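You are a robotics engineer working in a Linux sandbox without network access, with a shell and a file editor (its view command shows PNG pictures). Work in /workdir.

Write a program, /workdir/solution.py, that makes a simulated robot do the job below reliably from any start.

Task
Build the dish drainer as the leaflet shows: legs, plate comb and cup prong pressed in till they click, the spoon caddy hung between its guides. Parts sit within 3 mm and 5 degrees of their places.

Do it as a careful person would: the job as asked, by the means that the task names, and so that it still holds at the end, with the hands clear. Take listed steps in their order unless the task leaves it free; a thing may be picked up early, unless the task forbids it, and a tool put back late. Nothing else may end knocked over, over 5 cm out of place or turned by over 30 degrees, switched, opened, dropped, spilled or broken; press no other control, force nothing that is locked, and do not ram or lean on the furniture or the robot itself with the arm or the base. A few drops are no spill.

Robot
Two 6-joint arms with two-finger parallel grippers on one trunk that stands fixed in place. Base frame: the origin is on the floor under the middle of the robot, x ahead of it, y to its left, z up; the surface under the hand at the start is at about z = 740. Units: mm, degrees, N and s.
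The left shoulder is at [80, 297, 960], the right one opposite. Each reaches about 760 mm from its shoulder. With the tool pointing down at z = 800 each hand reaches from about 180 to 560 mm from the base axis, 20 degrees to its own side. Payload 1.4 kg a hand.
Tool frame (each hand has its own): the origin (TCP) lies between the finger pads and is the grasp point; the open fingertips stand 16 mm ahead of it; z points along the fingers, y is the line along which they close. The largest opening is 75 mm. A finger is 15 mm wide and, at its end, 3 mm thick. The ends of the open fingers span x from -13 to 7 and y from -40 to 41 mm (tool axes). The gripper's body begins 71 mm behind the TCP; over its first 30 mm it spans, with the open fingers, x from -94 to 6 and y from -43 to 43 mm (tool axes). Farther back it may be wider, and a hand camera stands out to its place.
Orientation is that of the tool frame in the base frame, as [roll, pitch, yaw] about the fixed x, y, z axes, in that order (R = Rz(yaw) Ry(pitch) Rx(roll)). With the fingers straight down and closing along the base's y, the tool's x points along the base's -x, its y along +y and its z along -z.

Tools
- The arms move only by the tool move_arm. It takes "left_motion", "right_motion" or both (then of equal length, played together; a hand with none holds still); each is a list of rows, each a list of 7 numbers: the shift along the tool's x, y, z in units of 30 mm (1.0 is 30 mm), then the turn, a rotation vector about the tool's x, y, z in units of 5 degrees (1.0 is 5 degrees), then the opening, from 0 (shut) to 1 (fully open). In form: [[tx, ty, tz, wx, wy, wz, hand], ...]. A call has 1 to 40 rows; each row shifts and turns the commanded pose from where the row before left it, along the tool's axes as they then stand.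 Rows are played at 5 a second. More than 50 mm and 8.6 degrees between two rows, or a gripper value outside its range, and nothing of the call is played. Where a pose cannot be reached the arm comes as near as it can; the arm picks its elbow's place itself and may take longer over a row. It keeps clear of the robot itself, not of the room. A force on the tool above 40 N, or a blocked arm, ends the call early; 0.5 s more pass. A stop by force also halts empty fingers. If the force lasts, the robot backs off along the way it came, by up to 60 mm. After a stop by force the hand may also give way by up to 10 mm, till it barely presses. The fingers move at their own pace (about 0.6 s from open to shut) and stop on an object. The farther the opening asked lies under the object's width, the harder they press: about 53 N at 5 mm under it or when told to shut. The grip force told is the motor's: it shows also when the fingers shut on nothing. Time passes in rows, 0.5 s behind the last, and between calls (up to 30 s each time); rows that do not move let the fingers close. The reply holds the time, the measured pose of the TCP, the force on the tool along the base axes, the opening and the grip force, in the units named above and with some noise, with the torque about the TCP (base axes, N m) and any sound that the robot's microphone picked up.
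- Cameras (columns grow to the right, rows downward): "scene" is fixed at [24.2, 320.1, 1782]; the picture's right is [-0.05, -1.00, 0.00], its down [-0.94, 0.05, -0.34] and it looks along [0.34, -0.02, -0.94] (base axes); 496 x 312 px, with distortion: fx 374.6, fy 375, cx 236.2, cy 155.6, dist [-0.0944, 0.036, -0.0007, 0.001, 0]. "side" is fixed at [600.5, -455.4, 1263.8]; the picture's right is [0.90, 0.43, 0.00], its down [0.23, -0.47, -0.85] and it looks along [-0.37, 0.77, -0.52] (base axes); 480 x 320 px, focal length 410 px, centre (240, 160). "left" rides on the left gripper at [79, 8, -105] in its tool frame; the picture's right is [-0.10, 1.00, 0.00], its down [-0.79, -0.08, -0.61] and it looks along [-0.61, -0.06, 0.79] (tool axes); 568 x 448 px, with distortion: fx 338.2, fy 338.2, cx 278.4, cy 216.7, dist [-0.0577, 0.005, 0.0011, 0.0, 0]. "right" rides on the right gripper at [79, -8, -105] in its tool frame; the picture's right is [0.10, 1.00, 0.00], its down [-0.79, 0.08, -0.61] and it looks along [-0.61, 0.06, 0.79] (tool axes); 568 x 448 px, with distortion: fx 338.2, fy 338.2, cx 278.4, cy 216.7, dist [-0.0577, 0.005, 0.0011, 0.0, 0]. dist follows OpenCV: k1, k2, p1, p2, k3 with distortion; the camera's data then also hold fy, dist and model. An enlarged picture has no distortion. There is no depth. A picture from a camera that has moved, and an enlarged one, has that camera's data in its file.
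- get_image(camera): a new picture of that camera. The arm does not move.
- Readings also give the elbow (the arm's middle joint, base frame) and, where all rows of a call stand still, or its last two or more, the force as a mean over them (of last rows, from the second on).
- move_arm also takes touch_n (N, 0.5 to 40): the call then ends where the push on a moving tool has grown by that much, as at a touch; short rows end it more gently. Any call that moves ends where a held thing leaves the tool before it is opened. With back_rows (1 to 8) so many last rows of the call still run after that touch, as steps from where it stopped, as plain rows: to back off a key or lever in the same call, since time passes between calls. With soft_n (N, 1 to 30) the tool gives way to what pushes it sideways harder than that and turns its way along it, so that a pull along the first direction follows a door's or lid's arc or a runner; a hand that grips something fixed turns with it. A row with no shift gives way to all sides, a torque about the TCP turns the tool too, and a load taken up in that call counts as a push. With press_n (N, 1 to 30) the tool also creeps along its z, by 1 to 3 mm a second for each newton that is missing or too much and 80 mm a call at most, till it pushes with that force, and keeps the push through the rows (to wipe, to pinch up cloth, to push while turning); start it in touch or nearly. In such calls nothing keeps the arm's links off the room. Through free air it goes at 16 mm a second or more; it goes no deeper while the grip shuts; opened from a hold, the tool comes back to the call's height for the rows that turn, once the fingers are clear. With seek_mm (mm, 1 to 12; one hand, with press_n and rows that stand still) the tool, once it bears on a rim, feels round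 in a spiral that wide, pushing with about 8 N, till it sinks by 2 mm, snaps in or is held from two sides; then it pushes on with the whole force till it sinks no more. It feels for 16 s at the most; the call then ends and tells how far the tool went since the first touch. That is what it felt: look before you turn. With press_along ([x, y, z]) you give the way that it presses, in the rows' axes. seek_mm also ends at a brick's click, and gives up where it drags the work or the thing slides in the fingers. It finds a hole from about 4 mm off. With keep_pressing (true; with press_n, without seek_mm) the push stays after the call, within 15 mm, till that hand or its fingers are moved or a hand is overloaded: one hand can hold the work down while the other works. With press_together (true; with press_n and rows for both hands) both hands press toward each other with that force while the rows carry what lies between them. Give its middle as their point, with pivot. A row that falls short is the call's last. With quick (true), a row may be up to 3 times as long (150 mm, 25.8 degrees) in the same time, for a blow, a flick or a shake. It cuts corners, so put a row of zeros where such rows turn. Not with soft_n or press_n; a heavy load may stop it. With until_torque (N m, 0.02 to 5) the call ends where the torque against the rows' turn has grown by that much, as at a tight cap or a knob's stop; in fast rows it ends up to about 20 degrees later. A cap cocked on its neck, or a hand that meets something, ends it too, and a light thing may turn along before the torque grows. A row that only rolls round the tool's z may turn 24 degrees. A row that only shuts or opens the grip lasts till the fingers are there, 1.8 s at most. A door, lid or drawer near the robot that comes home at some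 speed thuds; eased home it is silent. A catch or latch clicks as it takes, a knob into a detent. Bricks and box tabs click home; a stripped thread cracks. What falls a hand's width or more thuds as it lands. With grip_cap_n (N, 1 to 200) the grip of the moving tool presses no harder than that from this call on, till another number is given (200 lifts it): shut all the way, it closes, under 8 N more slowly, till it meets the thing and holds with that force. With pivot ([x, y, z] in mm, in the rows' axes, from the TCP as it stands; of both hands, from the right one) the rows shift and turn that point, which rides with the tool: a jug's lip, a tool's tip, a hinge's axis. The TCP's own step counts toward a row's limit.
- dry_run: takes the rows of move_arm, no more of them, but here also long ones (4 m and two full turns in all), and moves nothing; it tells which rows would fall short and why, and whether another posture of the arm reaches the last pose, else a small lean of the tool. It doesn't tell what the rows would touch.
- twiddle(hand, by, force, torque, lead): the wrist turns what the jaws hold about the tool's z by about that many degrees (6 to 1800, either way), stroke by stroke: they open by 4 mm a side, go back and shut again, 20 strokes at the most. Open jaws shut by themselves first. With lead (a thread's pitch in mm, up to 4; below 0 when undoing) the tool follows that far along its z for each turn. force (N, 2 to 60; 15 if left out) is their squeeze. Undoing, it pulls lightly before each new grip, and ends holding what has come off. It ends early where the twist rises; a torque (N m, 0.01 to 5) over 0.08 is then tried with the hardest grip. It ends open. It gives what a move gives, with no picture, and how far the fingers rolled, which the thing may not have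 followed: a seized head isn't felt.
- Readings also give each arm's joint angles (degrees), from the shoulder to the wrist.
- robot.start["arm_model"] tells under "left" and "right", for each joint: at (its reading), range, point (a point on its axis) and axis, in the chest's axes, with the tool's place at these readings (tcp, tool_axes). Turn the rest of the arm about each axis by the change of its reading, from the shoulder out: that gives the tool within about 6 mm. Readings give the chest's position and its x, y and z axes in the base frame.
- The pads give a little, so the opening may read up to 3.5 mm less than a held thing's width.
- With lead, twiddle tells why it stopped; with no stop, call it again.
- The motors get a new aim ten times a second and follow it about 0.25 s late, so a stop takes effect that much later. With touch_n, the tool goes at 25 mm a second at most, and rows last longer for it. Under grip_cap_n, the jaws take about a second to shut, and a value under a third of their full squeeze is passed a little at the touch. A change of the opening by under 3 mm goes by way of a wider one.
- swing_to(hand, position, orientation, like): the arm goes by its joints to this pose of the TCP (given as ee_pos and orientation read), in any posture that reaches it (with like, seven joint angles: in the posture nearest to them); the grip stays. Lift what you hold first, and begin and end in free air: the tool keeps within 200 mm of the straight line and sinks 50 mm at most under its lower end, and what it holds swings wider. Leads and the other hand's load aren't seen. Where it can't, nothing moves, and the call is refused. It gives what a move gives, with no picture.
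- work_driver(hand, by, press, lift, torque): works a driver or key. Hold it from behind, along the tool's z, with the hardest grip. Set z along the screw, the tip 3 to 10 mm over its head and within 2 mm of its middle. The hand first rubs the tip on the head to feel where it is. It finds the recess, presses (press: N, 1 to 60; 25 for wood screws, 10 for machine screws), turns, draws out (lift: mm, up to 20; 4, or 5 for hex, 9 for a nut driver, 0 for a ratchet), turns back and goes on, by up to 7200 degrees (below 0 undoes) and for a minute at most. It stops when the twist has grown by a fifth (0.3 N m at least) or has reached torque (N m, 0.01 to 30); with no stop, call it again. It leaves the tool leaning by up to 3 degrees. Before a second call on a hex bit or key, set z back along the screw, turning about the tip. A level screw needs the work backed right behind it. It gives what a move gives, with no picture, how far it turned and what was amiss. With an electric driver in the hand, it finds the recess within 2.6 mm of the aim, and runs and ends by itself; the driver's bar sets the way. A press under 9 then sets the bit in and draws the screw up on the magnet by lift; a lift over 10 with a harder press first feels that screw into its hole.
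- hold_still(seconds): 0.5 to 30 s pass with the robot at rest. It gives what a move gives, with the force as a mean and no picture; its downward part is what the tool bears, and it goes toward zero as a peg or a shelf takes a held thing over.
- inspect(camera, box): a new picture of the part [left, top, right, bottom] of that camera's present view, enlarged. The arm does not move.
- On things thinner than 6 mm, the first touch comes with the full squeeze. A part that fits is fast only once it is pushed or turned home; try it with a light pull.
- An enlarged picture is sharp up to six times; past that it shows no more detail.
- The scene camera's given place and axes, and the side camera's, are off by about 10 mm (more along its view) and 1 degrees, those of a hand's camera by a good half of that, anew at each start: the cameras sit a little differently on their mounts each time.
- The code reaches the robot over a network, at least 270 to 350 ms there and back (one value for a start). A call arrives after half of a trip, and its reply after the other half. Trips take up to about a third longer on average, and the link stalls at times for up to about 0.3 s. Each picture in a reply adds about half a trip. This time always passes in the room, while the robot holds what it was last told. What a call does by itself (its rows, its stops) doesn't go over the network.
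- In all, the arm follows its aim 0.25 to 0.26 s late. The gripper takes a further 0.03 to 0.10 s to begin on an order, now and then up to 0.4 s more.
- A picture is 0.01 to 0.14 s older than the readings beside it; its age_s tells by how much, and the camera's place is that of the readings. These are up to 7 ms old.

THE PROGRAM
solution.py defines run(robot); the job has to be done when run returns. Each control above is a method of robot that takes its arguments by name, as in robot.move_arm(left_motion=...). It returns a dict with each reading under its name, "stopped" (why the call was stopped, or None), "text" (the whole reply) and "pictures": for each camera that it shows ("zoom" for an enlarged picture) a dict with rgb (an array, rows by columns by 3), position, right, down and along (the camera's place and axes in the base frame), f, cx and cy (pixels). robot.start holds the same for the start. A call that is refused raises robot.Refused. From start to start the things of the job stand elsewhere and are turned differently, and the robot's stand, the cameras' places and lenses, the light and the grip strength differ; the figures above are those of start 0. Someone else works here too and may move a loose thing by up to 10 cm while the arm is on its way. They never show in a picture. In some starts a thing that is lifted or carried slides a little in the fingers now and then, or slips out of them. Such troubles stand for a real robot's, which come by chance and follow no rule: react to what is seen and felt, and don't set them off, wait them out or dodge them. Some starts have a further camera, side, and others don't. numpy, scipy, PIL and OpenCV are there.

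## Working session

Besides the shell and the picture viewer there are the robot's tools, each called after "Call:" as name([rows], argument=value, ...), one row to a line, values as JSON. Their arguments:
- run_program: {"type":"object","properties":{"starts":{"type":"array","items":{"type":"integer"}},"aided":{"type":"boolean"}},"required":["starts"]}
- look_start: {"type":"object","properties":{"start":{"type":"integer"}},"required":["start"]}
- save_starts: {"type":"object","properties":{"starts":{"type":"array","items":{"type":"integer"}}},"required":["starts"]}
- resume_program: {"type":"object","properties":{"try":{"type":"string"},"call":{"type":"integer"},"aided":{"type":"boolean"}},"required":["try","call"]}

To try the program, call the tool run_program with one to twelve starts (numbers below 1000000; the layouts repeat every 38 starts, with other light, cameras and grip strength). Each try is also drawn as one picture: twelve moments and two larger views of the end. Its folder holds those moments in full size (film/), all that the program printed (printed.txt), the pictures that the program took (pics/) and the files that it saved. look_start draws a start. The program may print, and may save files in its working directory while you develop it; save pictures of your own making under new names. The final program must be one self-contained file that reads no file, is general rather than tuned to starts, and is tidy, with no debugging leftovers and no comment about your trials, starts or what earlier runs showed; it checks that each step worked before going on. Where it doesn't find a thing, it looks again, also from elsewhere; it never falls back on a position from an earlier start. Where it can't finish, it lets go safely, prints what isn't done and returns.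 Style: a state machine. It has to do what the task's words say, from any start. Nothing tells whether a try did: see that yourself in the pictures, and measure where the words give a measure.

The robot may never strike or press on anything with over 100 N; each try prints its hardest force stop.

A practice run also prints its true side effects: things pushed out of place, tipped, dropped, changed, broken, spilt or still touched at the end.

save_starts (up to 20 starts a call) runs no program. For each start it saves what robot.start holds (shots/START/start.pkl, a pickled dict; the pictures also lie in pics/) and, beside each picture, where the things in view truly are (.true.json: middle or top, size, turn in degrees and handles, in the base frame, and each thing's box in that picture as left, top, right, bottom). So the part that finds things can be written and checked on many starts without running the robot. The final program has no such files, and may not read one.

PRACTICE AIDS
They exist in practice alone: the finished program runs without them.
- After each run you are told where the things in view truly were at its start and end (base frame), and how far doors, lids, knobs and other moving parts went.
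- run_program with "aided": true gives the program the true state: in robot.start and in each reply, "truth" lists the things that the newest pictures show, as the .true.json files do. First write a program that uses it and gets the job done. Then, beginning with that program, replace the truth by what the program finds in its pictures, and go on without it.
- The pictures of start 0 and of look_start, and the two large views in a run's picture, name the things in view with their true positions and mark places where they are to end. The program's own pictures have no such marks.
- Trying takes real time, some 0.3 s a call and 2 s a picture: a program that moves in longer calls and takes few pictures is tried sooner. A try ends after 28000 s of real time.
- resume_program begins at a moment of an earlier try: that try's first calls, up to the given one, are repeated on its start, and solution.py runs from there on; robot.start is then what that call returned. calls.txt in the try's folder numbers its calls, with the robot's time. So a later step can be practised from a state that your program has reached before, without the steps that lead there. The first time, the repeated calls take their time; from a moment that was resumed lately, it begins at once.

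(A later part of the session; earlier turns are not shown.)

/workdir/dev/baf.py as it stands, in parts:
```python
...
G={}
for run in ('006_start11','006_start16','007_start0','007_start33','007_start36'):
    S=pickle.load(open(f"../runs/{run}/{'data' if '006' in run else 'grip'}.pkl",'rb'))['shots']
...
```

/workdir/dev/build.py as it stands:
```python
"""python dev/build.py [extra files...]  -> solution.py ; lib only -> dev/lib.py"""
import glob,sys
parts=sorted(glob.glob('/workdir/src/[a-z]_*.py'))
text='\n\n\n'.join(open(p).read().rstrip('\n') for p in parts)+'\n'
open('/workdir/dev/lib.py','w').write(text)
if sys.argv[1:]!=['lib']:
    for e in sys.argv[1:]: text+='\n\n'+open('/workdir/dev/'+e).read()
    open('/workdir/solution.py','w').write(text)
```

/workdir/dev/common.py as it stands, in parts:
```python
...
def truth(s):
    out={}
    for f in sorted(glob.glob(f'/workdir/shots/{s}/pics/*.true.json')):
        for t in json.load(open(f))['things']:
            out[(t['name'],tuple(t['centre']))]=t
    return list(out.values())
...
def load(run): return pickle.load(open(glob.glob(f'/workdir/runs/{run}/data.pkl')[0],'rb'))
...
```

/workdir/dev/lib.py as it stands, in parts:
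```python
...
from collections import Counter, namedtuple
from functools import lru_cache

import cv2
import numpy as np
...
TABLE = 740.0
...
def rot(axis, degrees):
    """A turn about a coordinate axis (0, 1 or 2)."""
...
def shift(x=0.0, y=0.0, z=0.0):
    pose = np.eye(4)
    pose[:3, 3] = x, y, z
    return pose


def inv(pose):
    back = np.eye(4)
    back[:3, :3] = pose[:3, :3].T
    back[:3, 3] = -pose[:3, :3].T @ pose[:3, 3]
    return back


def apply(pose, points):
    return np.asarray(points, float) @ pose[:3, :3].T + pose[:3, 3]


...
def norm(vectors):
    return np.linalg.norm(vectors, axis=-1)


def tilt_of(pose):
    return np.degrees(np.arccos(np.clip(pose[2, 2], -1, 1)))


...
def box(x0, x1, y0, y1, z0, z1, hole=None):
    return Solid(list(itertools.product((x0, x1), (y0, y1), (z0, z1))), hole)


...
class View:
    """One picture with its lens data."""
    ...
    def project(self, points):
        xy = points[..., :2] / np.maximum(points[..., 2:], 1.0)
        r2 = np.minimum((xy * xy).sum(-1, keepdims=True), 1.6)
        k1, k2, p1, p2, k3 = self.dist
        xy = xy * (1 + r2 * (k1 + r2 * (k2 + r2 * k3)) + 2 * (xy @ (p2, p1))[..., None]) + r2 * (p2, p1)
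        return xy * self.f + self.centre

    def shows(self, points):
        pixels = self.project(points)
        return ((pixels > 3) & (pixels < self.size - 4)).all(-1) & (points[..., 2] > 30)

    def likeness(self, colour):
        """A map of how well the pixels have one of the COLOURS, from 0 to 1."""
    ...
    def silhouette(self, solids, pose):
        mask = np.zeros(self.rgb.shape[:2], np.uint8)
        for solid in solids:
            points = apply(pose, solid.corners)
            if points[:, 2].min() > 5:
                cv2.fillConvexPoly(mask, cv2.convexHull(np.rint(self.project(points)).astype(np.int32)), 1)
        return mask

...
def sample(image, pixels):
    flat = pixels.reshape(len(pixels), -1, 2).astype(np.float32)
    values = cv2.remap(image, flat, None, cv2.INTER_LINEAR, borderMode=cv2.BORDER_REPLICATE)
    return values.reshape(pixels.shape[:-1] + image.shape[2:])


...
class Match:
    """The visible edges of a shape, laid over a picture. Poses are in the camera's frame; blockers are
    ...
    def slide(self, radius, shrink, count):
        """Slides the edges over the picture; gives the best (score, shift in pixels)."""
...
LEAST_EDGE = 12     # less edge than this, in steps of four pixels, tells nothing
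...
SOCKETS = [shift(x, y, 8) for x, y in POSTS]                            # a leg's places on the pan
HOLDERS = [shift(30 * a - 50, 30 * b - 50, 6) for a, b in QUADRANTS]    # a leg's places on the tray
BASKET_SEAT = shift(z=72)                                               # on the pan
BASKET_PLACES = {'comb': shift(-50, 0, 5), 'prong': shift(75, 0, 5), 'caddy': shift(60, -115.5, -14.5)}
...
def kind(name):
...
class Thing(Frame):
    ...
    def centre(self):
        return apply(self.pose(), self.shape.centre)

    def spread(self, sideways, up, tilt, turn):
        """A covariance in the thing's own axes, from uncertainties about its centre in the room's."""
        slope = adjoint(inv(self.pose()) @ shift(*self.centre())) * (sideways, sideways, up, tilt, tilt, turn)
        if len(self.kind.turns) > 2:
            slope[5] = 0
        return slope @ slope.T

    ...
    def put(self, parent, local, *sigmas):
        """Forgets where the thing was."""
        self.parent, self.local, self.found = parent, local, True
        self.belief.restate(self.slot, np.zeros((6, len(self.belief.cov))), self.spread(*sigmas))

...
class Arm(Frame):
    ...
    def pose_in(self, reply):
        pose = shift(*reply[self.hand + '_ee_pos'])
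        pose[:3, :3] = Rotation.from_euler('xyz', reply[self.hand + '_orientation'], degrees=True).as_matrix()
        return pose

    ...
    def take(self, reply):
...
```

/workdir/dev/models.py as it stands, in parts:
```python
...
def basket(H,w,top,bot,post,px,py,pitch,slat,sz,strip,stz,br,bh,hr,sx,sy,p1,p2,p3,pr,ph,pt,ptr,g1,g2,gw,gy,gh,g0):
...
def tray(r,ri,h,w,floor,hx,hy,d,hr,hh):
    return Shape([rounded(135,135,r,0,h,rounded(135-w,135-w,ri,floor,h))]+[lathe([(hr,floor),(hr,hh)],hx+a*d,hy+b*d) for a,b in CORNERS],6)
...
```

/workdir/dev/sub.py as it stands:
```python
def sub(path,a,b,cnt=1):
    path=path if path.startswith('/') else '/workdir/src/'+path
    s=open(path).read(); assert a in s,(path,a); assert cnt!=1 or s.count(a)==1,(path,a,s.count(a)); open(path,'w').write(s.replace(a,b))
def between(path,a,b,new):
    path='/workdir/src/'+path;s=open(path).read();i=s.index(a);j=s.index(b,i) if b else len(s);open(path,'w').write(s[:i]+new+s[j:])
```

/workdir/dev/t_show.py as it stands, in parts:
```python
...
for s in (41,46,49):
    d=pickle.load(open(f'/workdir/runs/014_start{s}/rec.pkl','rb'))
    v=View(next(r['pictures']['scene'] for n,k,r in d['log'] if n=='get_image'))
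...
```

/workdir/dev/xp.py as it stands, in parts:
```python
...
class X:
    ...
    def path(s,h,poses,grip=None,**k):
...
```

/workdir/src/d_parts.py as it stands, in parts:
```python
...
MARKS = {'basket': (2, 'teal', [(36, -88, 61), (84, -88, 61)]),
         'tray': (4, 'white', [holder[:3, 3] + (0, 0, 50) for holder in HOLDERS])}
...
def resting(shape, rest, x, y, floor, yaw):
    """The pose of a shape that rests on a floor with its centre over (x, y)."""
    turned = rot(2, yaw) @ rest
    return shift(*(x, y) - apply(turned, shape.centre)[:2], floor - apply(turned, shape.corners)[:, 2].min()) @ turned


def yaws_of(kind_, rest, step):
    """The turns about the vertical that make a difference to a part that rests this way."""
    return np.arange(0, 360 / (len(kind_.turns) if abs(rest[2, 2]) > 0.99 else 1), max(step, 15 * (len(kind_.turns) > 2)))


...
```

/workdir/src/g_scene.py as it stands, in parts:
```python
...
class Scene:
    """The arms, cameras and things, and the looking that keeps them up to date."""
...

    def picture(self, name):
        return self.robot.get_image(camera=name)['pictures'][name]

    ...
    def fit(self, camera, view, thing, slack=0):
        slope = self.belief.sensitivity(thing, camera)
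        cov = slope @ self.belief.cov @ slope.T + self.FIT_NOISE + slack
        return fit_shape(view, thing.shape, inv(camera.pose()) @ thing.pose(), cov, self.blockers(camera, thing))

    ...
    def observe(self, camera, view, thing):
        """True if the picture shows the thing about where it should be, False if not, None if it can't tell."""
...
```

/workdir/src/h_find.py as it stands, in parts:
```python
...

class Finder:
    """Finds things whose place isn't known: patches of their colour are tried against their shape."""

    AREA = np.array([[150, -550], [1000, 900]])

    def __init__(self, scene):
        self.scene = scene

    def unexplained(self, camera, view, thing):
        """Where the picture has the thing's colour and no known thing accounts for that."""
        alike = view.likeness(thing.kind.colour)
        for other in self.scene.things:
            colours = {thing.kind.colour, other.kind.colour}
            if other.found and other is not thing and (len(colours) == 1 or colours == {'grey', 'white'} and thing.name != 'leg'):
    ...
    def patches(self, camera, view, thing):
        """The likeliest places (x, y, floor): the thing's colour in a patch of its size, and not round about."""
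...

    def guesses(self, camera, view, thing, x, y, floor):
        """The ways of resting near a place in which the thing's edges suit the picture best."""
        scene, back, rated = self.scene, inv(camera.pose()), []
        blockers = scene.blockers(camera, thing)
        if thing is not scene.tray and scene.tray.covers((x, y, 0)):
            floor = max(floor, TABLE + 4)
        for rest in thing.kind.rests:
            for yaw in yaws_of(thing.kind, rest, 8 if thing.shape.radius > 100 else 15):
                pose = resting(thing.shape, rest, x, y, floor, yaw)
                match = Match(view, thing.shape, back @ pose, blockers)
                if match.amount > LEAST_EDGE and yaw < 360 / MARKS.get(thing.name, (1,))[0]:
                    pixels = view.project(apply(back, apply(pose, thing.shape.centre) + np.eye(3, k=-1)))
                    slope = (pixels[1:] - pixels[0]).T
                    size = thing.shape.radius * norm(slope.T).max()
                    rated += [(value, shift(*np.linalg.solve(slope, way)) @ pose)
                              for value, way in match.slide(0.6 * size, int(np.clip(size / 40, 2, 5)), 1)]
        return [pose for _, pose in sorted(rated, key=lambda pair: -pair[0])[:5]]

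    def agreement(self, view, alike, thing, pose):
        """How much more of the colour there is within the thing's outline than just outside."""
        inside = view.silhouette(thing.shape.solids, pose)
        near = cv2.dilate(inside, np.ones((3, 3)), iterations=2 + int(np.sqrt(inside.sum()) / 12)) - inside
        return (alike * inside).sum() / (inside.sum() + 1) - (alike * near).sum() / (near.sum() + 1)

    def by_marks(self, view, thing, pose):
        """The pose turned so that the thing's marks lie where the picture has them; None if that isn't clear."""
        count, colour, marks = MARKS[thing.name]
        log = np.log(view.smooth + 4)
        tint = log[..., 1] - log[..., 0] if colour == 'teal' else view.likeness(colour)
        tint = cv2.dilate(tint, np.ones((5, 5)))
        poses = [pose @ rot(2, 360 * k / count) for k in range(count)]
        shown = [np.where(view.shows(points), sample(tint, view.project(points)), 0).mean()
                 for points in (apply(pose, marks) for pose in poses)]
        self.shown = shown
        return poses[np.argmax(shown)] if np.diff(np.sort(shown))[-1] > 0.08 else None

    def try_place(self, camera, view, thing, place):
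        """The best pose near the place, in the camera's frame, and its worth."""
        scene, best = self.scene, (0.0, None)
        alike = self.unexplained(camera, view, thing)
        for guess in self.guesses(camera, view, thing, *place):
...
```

```bash
cd /workdir/dev; python - <<'EOF'
from sub import *
between('h_find.py','    def guesses',None,'''    def guesses(self, camera, view, thing, x, y, floor):
        """The ways of resting near a place in which the thing's edges suit the picture best."""
        scene, back, rated = self.scene, inv(camera.pose()), []
        blockers = scene.blockers(camera, thing)
        if thing.shape.radius < 100 and (scene.tray.covers((x, y, TABLE)) or scene.pan.covers((x, y, TABLE))):
            floor = max(floor, TABLE + 4)
        for rest in thing.kind.rests:
            sigmas = (5, 3, 6, 8) if tilt_of(rest) else (5, 0.3, 0.1, 6)
            for yaw in yaws_of(thing.kind, rest, 7.5 if thing.shape.radius > 100 else 15):
                pose = resting(thing.shape, rest, x, y, floor, yaw)
                match = yaw < 360 / MARKS.get(thing.name, (1,))[0] and Match(view, thing.shape, back @ pose, blockers)
                if match and match.amount > LEAST_EDGE:
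                    pixels = view.project(apply(back, apply(pose, thing.shape.centre) + np.eye(3, k=-1)))
                    slope = (pixels[1:] - pixels[0]).T
                    size = thing.shape.radius * norm(slope.T).max()
                    rated += [(value, Guess(None, shift(*np.linalg.solve(slope, way)) @ pose, sigmas))
                              for value, way in match.slide(0.6 * size, int(np.clip(size / 40, 2, 5)), 1)]
        return [guess for _, guess in sorted(rated, key=lambda pair: -pair[0])[:6]]

    def rate(self, camera, view, thing, guess):
        """What the guess is worth, by its edges and by how much more of its colour is within its outline than outside."""
        thing.put(guess.parent, guess.local, *guess.sigmas)
        fit, thing.found = self.scene.fit(camera, view, thing), False
        if fit is None or fit.score < self.scene.SEEN + 10 / (fit.amount + 10):
            return Candidate(0.0, guess, view)
        alike, inside = self.unexplained(camera, view, thing), view.silhouette(thing.shape.solids, fit.pose)
        near = cv2.dilate(inside, np.ones((3, 3)), iterations=2 + int(np.sqrt(inside.sum()) / 12)) - inside
        agreement = (alike * inside).sum() / (inside.sum() + 1) - (alike * near).sum() / (near.sum() + 1)
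        turn = self.turn_by_marks(view, thing, fit.pose) if thing.name in MARKS else np.eye(4)
        if turn is None or agreement < 0.12:
            return Candidate(0.0, guess, view)
        return Candidate(fit.score + agreement / 2, guess._replace(local=guess.local @ turn), view)

    def turn_by_marks(self, view, thing, pose):
        """The turn that puts the thing's marks where the picture has them; None if that isn't clear."""
        count, colour, marks = MARKS[thing.name]
        log = np.log(view.smooth + 4)
        tint = cv2.dilate(log[..., 1] - log[..., 0] if colour == 'teal' else view.likeness(colour), np.ones((5, 5)))
        turns = [rot(2, 360 * k / count) for k in range(count)]
        shown = [sample(tint, view.project(apply(pose @ turn, marks))).mean() for turn in turns]
        return turns[np.argmax(shown)] if np.diff(np.sort(shown))[-1] > 0.1 else None

    def find(self, camera, overview, thing):
        """Looks closely at the thing's seats, then at what may be it in a whole picture. True if it is found."""
        scene, best, thing.found = self.scene, Candidate(0.0, None, None), False
        for support, seat in scene.free_seats(thing):
            if best.worth < self.CERTAIN:
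                view = scene.view(camera, apply(support.pose() @ seat, thing.shape.centre), thing.shape.radius + 15)
                best = max(best, self.rate(camera, view, thing, Guess(support, seat, (0.7, 1, 1.5, 1))), key=first)
        for x, y, floor in self.patches(camera, overview, thing):
            if best.worth < self.CERTAIN:
                view = scene.view(camera, (x, y, floor + thing.shape.centre[2]), thing.shape.radius + 30)
                best = max([best] + [self.rate(camera, view, thing, guess)
                                     for guess in self.guesses(camera, view, thing, x, y, floor)], key=first)
        if best.worth > self.LIKELY:
            thing.put(best.guess.parent, best.guess.local, *best.guess.sigmas)
            thing.found = bool(scene.observe(camera, best.view, thing))
        return thing.found
''')
sub('h_find.py','class Finder:','''Guess = namedtuple('Guess', 'parent local sigmas')
Candidate = namedtuple('Candidate', 'worth guess view')
first = itemgetter(0)


class Finder:''')
sub('h_find.py','[1000, 900]])\n','[1000, 900]])\n    CERTAIN, LIKELY = 0.85, 0.7     # worths of a candidate\n')
sub('a_geometry.py','from functools import lru_cache\n','from functools import lru_cache\nfrom operator import itemgetter\n')
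sub('e_belief.py','    def spread(','''    def covers(self, points):
        """Whether the points are within the thing's outline, seen from above."""
        return self.found & (abs(apply(inv(self.pose()), points)[..., :2]) < self.shape.high[:2]).all(-1)

    def spread(''')
sub('g_scene.py','    def picture(','''    def goals(self, part):
        """The places (support, seat) where a part belongs."""
        if part.name == 'leg':
            return [(self.pan, socket) for socket in SOCKETS]
        if part is self.basket:
            return [(self.pan, BASKET_SEAT @ turn) for turn in self.pan.kind.turns if all(leg.fitted for leg in self.legs)]
        return [(self.basket, BASKET_PLACES[part.name])] if part.name in BASKET_PLACES and self.basket.fitted else []

    def free_seats(self, part):
        """The places made for a part, those on the tray too, that no other part is in."""
        others = [thing.pose()[:3, 3] for thing in self.things if thing.found and thing.kind is part.kind and thing is not part]
        return [(support, seat) for support, seat in [(self.tray, holder) for holder in HOLDERS if part.name == 'leg'] + self.goals(part)
                if support.found and all(norm((support.pose() @ seat)[:3, 3] - other) > 15 for other in others)]

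    def picture(''')
EOF
python build.py lib
cat > fake.py <<'EOF'
"""offline robot that serves pictures from a recording (static scene)"""
from common import *
from lib import *
np.set_printoptions(precision=1,suppress=True,linewidth=200)
class Fake:
    def __init__(s,start,pics):  # pics: {cam:[pictures]} first = whole
        s.start=start;s.pics=pics;s.n=0
    def get_image(s,camera): return dict(pictures={camera:s.pics[camera][0]})
    def inspect(s,camera,box):
        s.n+=1
        p=s.pics[camera][0];v=View(p);k=v.size[1]/(box[3]-box[1]);m=np.array([(box[0]+box[2])/2,(box[1]+box[3])/2])
        xy=cv2.undistortPoints(m.reshape(1,1,2),np.array([[v.f[0],0,p['cx']],[0,v.f[1],p['cy']],[0,0,1]]),v.dist).ravel()
        f=v.f[0]*k;c=v.size/2-xy*f;q={a:p[a] for a in('position','right','down','along')};q.update(f=f,cx=c[0],cy=c[1])
        u,w=np.meshgrid(np.arange(v.size[0]),np.arange(v.size[1]));P=np.stack([(u+.5-c[0])/f,(w+.5-c[1])/f,u*0+1.],-1)*1000
        im=None
        for z in sorted(s.pics[camera],key=lambda z:z['f']):
            vz=View(z);x=sample(vz.rgb,vz.project(P));im=x if im is None else np.where(vz.shows(P)[...,None],x,im)
        q['rgb']=im;return dict(pictures=dict(zoom=q))
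def scene_of(run):
    f=f'/workdir/runs/{run}/rec.pkl';pics={}
    if os.path.exists(f):
        d=pickle.load(open(f,'rb'))
        for n,k,r in d['log']:
            if 'camera' in k: pics.setdefault(k['camera'],[]).extend(r['pictures'].values())
            elif pics: break
            else: last=r
    else:
        d=load(run);sh=[x for x in d['shots'] if x['cam'] in('scene','side') and x['ilog']==d['shots'][0]['ilog']];last=sh[0]['r']
        for x in sh: pics.setdefault(x['cam'],[]).append(x['pic'])
    S=Scene(Fake(d['start'],pics))
    for a in S.arms: a.command=a.pose_in(last);a.take(last)
    return S
def errors(th,s):
    ts=[t for t in truth(s%38) if t['name'].endswith(th.name)]
    if not ts: return None
    t=min(ts,key=lambda t:norm(t['centre']-th.centre()));p=360/len(th.kind.turns)
    return np.r_[th.centre()-t['centre'],0 if p<100 else (np.degrees(np.arctan2(*th.pose()[1::-1,0]))-t['yaw']+p/2)%p-p/2]
EOF
cat > t_find.py <<'EOF'
import sys,time
from fake import *
V='-v' in sys.argv
for run in [a for a in sys.argv[1:] if a!='-v'] or [f'014_start{s}' for s in range(38,50)]+['007_start0','007_start33','007_start36']:
    S=scene_of(run);F=Finder(S);cam=S.fixed[0];ov=S.view(cam);s=int(run.split('start')[1]);out=[];t=time.time()
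    r0=F.rate;W=[]
    def rate(*a):
        c=r0(*a);W.append(round(float(c.worth),2));return c
    F.rate=rate
    for th in [S.tray,S.basket,S.pan,S.leaflet,S.comb,S.caddy,S.prong]+S.legs:
        W.clear();ok=F.find(cam,ov,th);e=errors(th,s) if ok else None
        out.append('%s %.2f%s'%(th.name[:3],max(W+[0]),'' if ok and (e is None or abs(e).max()<15) else ' !!'+str(e)))
        if V: print(th.name,ok,e,W)
    print(s,' '.join(out),'zooms',S.robot.n,'%.0fs'%(time.time()-t))
EOF
export OPENBLAS_NUM_THREADS=1; python t_find.py -v 007_start0; python t_find.py
```

```text
tray True [18.5 -2.4  0.   1.3] [0.95, 0.0, 0.94, 0.0, 0.94, 0.0]
basket True [10.3 -3.9 -0.3  0.8] [0.72, 0.75, 0.0, 0.0, 0.0, 0.0, 0.0, 0.0, 0.0, 0.0, 0.0, 0.0, 0.0, 0.0, 0.0, 0.0, 0.0, 0.0, 0.0, 0.0, 0.0, 0.0, 0.0, 0.0, 0.0, 0.0, 0.0, 0.0, 0.0, 0.0]
pan True [10.  -0.6 -0.3  1. ] [1.14, 1.14, 0.0, 1.15, 0.0, 0.91]
leaflet True [10.6  3.7 -0.   0.1] [0.88, 0.0, 0.86, 0.0, 0.0, 0.0]
comb True [11.8  0.5 -0.6  1.2] [0.0, 0.0, 0.0, 0.0, 0.0, 0.0, 0.91, 0.9, 0.0, 0.0, 0.0, 0.0]
caddy True [13.4 -0.  -2.4  1.1] [0.88, 0.89, 0.78, 0.78, 0.0, 0.0]
prong True [11.2  2.1  0.4  0. ] [0.0, 0.0, 0.0, 0.0, 0.0, 0.0, 1.13, 0.0, 0.0, 0.0, 0.0, 0.0]
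leg True [10.7  0.   2.1  0. ] [0.89]
leg True [10.9  0.1  2.2  0. ] [0.93]
leg True [11.2  0.3  2.6  0. ] [0.86]
leg True [11.9 -0.5  2.3  0. ] [0.94]
0 tra 0.95 !![18.5 -2.4  0.   1.3] bas 0.75 pan 1.15 lea 0.88 com 0.91 cad 0.89 pro 1.13 leg 0.89 leg 0.93 leg 0.86 leg 0.94 zooms 17 20s
38 tra 0.78 !![-21.4 -16.8   0.    0.1] bas 0.94 !![-18.5 -17.9  -0.1  -0.3] pan 1.18 !![-24.  -14.7  -0.1   0.2] lea 0.76 !![-26.2 -13.5  -0.3  -0.5] com 0.87 !![-27.8 -14.7   0.4   0.1] cad 0.00 !!None pro 0.00 !!None leg 0.86 !![ 31.  -10.    0.7   0. ] leg 0.88 !![ 30.9 -10.6   1.2   0. ] leg 0.85 !![-28.9 -18.    1.3   0. ] leg 0.82 !![-29.5 -19.1   0.7   0. ] zooms 32 17s
39 tra 0.00 !!None bas 0.00 !!None pan 0.98 lea 0.78 com 0.77 cad 0.00 !!None pro 0.00 !!None leg 0.00 !!None leg 0.00 !!None leg 0.00 !!None leg 0.00 !!None zooms 61 36s
40 tra 0.82 bas 0.89 !![-19.4   3.7  -0.1   0.5] pan 1.19 !![-19.6   4.8   0.    0.3] lea 0.00 !!None com 0.70 !![-19.    5.8   0.6   0.4] cad 0.00 !!None pro 0.00 !!None leg 0.81 !![-18.6   3.2   1.7   0. ] leg 0.79 !![-20.1   3.1   1.3   0. ] leg 0.00 !!None leg 0.00 !!None zooms 71 32s
41 tra 0.81 bas 0.90 pan 1.12 lea 0.72 com 0.00 !!None cad 0.60 !!None pro 0.00 !!None leg 0.78 leg 0.83 leg 0.79 leg 0.76 zooms 69 24s
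42 tra 0.76 !![-17.4  12.3  -0.    1.1] bas 0.94 !![-25.8  12.1  -0.    0.4] pan 1.12 !![-21.4  11.8   0.2   0.3] lea 0.73 com 1.04 !![-16.2  12.3   0.5   0.6] cad 0.00 !!None pro 0.78 leg 0.84 leg 0.78 leg 0.73 leg 0.00 !!None zooms 66 21s
43 tra 0.74 !![-37.5   5.8  -0.    2.3] bas 0.00 !!None pan 1.02 !![-53.1   9.4   0.1   1.7] lea 0.00 !!None com 0.00 !!None cad 0.62 !!None pro 0.00 !!None leg 0.80 !![-37.3   3.3   2.6   0. ] leg 0.76 !![23.5  4.3  2.6  0. ] leg 0.00 !!None leg 0.00 !!None zooms 73 30s
44 tra 0.00 !!None bas 0.89 !![32.4 -6.9 -0.  -1.2] pan 1.04 !![19.5 -4.6  0.1 -2.2] lea 1.04 !![ 21.9 -14.8  -0.3  -1.7] com 0.00 !!None cad 0.00 !!None pro 0.00 !!None leg 0.00 !!None leg 0.00 !!None leg 0.00 !!None leg 0.00 !!None zooms 56 18s
45 tra 0.89 !![ -4.6 -17.1   0.    0.7] bas 0.75 !![ -5.4 -20.   -0.2  -0.3] pan 1.19 !![ -7.4 -19.2  -0.2  -0.2] lea 0.89 !![ -7.2 -16.9   0.   -0.6] com 0.94 !![ -8.8 -19.1   0.1   0.4] cad 0.78 !![ -7.9 -19.5  -0.8   2.5] pro 0.00 !!None leg 0.84 !![ -5.  -18.1   1.5   0. ] leg 0.90 !![ -2.7 -17.4   2.4   0. ] leg 0.76 !![ -1.2 -15.7   1.3   0. ] leg 0.75 !![ -0.8 -15.    1.    0. ] zooms 57 20s
46 tra 0.75 !![-25.   -2.1  -0.    0.8] bas 0.91 !![-26.8  -0.3  -0.    0.1] pan 1.10 !![-26.8   0.6   0.3   0. ] lea 0.85 com 0.82 !![-25.6   0.2   0.6   0.5] cad 0.00 !!None pro 0.00 !!None leg 0.79 !![-25.4   0.1   0.9   0. ] leg 0.78 !![-25.7  -0.8   0.9   0. ] leg 0.00 !!None leg 0.00 !!None zooms 69 25s
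47 tra 0.00 !!None bas 0.96 pan 1.12 lea 0.00 !!None com 0.00 !!None cad 0.00 !!None pro 0.00 !!None leg 0.00 !!None leg 0.00 !!None leg 0.00 !!None leg 0.00 !!None zooms 60 23s
48 tra 0.81 !![-19.8  21.6   0.   -0. ] bas 0.97 !![-20.1  22.7   0.   -0.2] pan 1.19 !![-20.2  21.4  -0.1  -0.1] lea 1.01 com 1.06 !![-18.7  20.7   0.4  -0.2] cad 0.00 !!None pro 0.75 !![-17.9  20.9   0.5   0. ] leg 0.87 !![-19.5  19.9   0.6   0. ] leg 0.87 !![-20.1  20.6   0.8   0. ] leg 0.95 !![-19.8  20.6   0.7   0. ] leg 0.92 !![-19.9  21.4   0.6   0. ] zooms 20 7s
49 tra 0.75 !![ -5.3 -21.7  -0.    1. ] bas 0.78 !![-12.8 -18.2   0.3   0.4] pan 0.95 !![ -9.4 -18.2   1.3   0.7] lea 0.86 com 1.14 !![ -7.6 -18.    0.7   0.6] cad 0.00 !!None pro 0.70 !!None leg 0.82 !![ -7.9 -20.2   0.    0. ] leg 0.82 !![ -8.9 -19.8  -0.5   0. ] leg 0.82 !![-10.9 -20.4  -0.2   0. ] leg 0.00 !!None zooms 68 32s
0 tra 0.95 !![18.5 -2.4  0.   1.3] bas 0.75 pan 1.15 lea 0.88 com 0.91 cad 0.89 pro 1.13 leg 0.89 leg 0.93 leg 0.86 leg 0.94 zooms 17 22s
33 tra 0.92 !![13.8 15.4 -0.   0.9] bas 0.93 pan 1.13 lea 0.83 !![10.4 18.7 -0.4  0.5] com 1.09 cad 1.10 pro 1.15 !![12.4 15.4  0.5  0. ] leg 0.88 leg 0.90 leg 0.90 leg 0.89 zooms 16 14s
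36 tra 0.89 !![-13.3  16.5   0.    0.9] bas 0.93 !![-16.6  18.2  -0.    0.1] pan 1.11 !![-16.   17.8   0.1   0.6] lea 0.55 !!None com 1.05 !![-13.6  17.6   0.5   0.7] cad 0.99 !![-12.9  16.3  -0.6   0.9] pro 1.05 !![-13.   18.    0.5   0. ] leg 0.87 !![-13.4  17.3   0.8   0. ] leg 0.87 !![-13.6  17.5   0.9   0. ] leg 0.89 !![-13.7  17.4   0.8   0. ] leg 0.87 !![-13.6  17.4   0.8   0. ] zooms 19 25s
```

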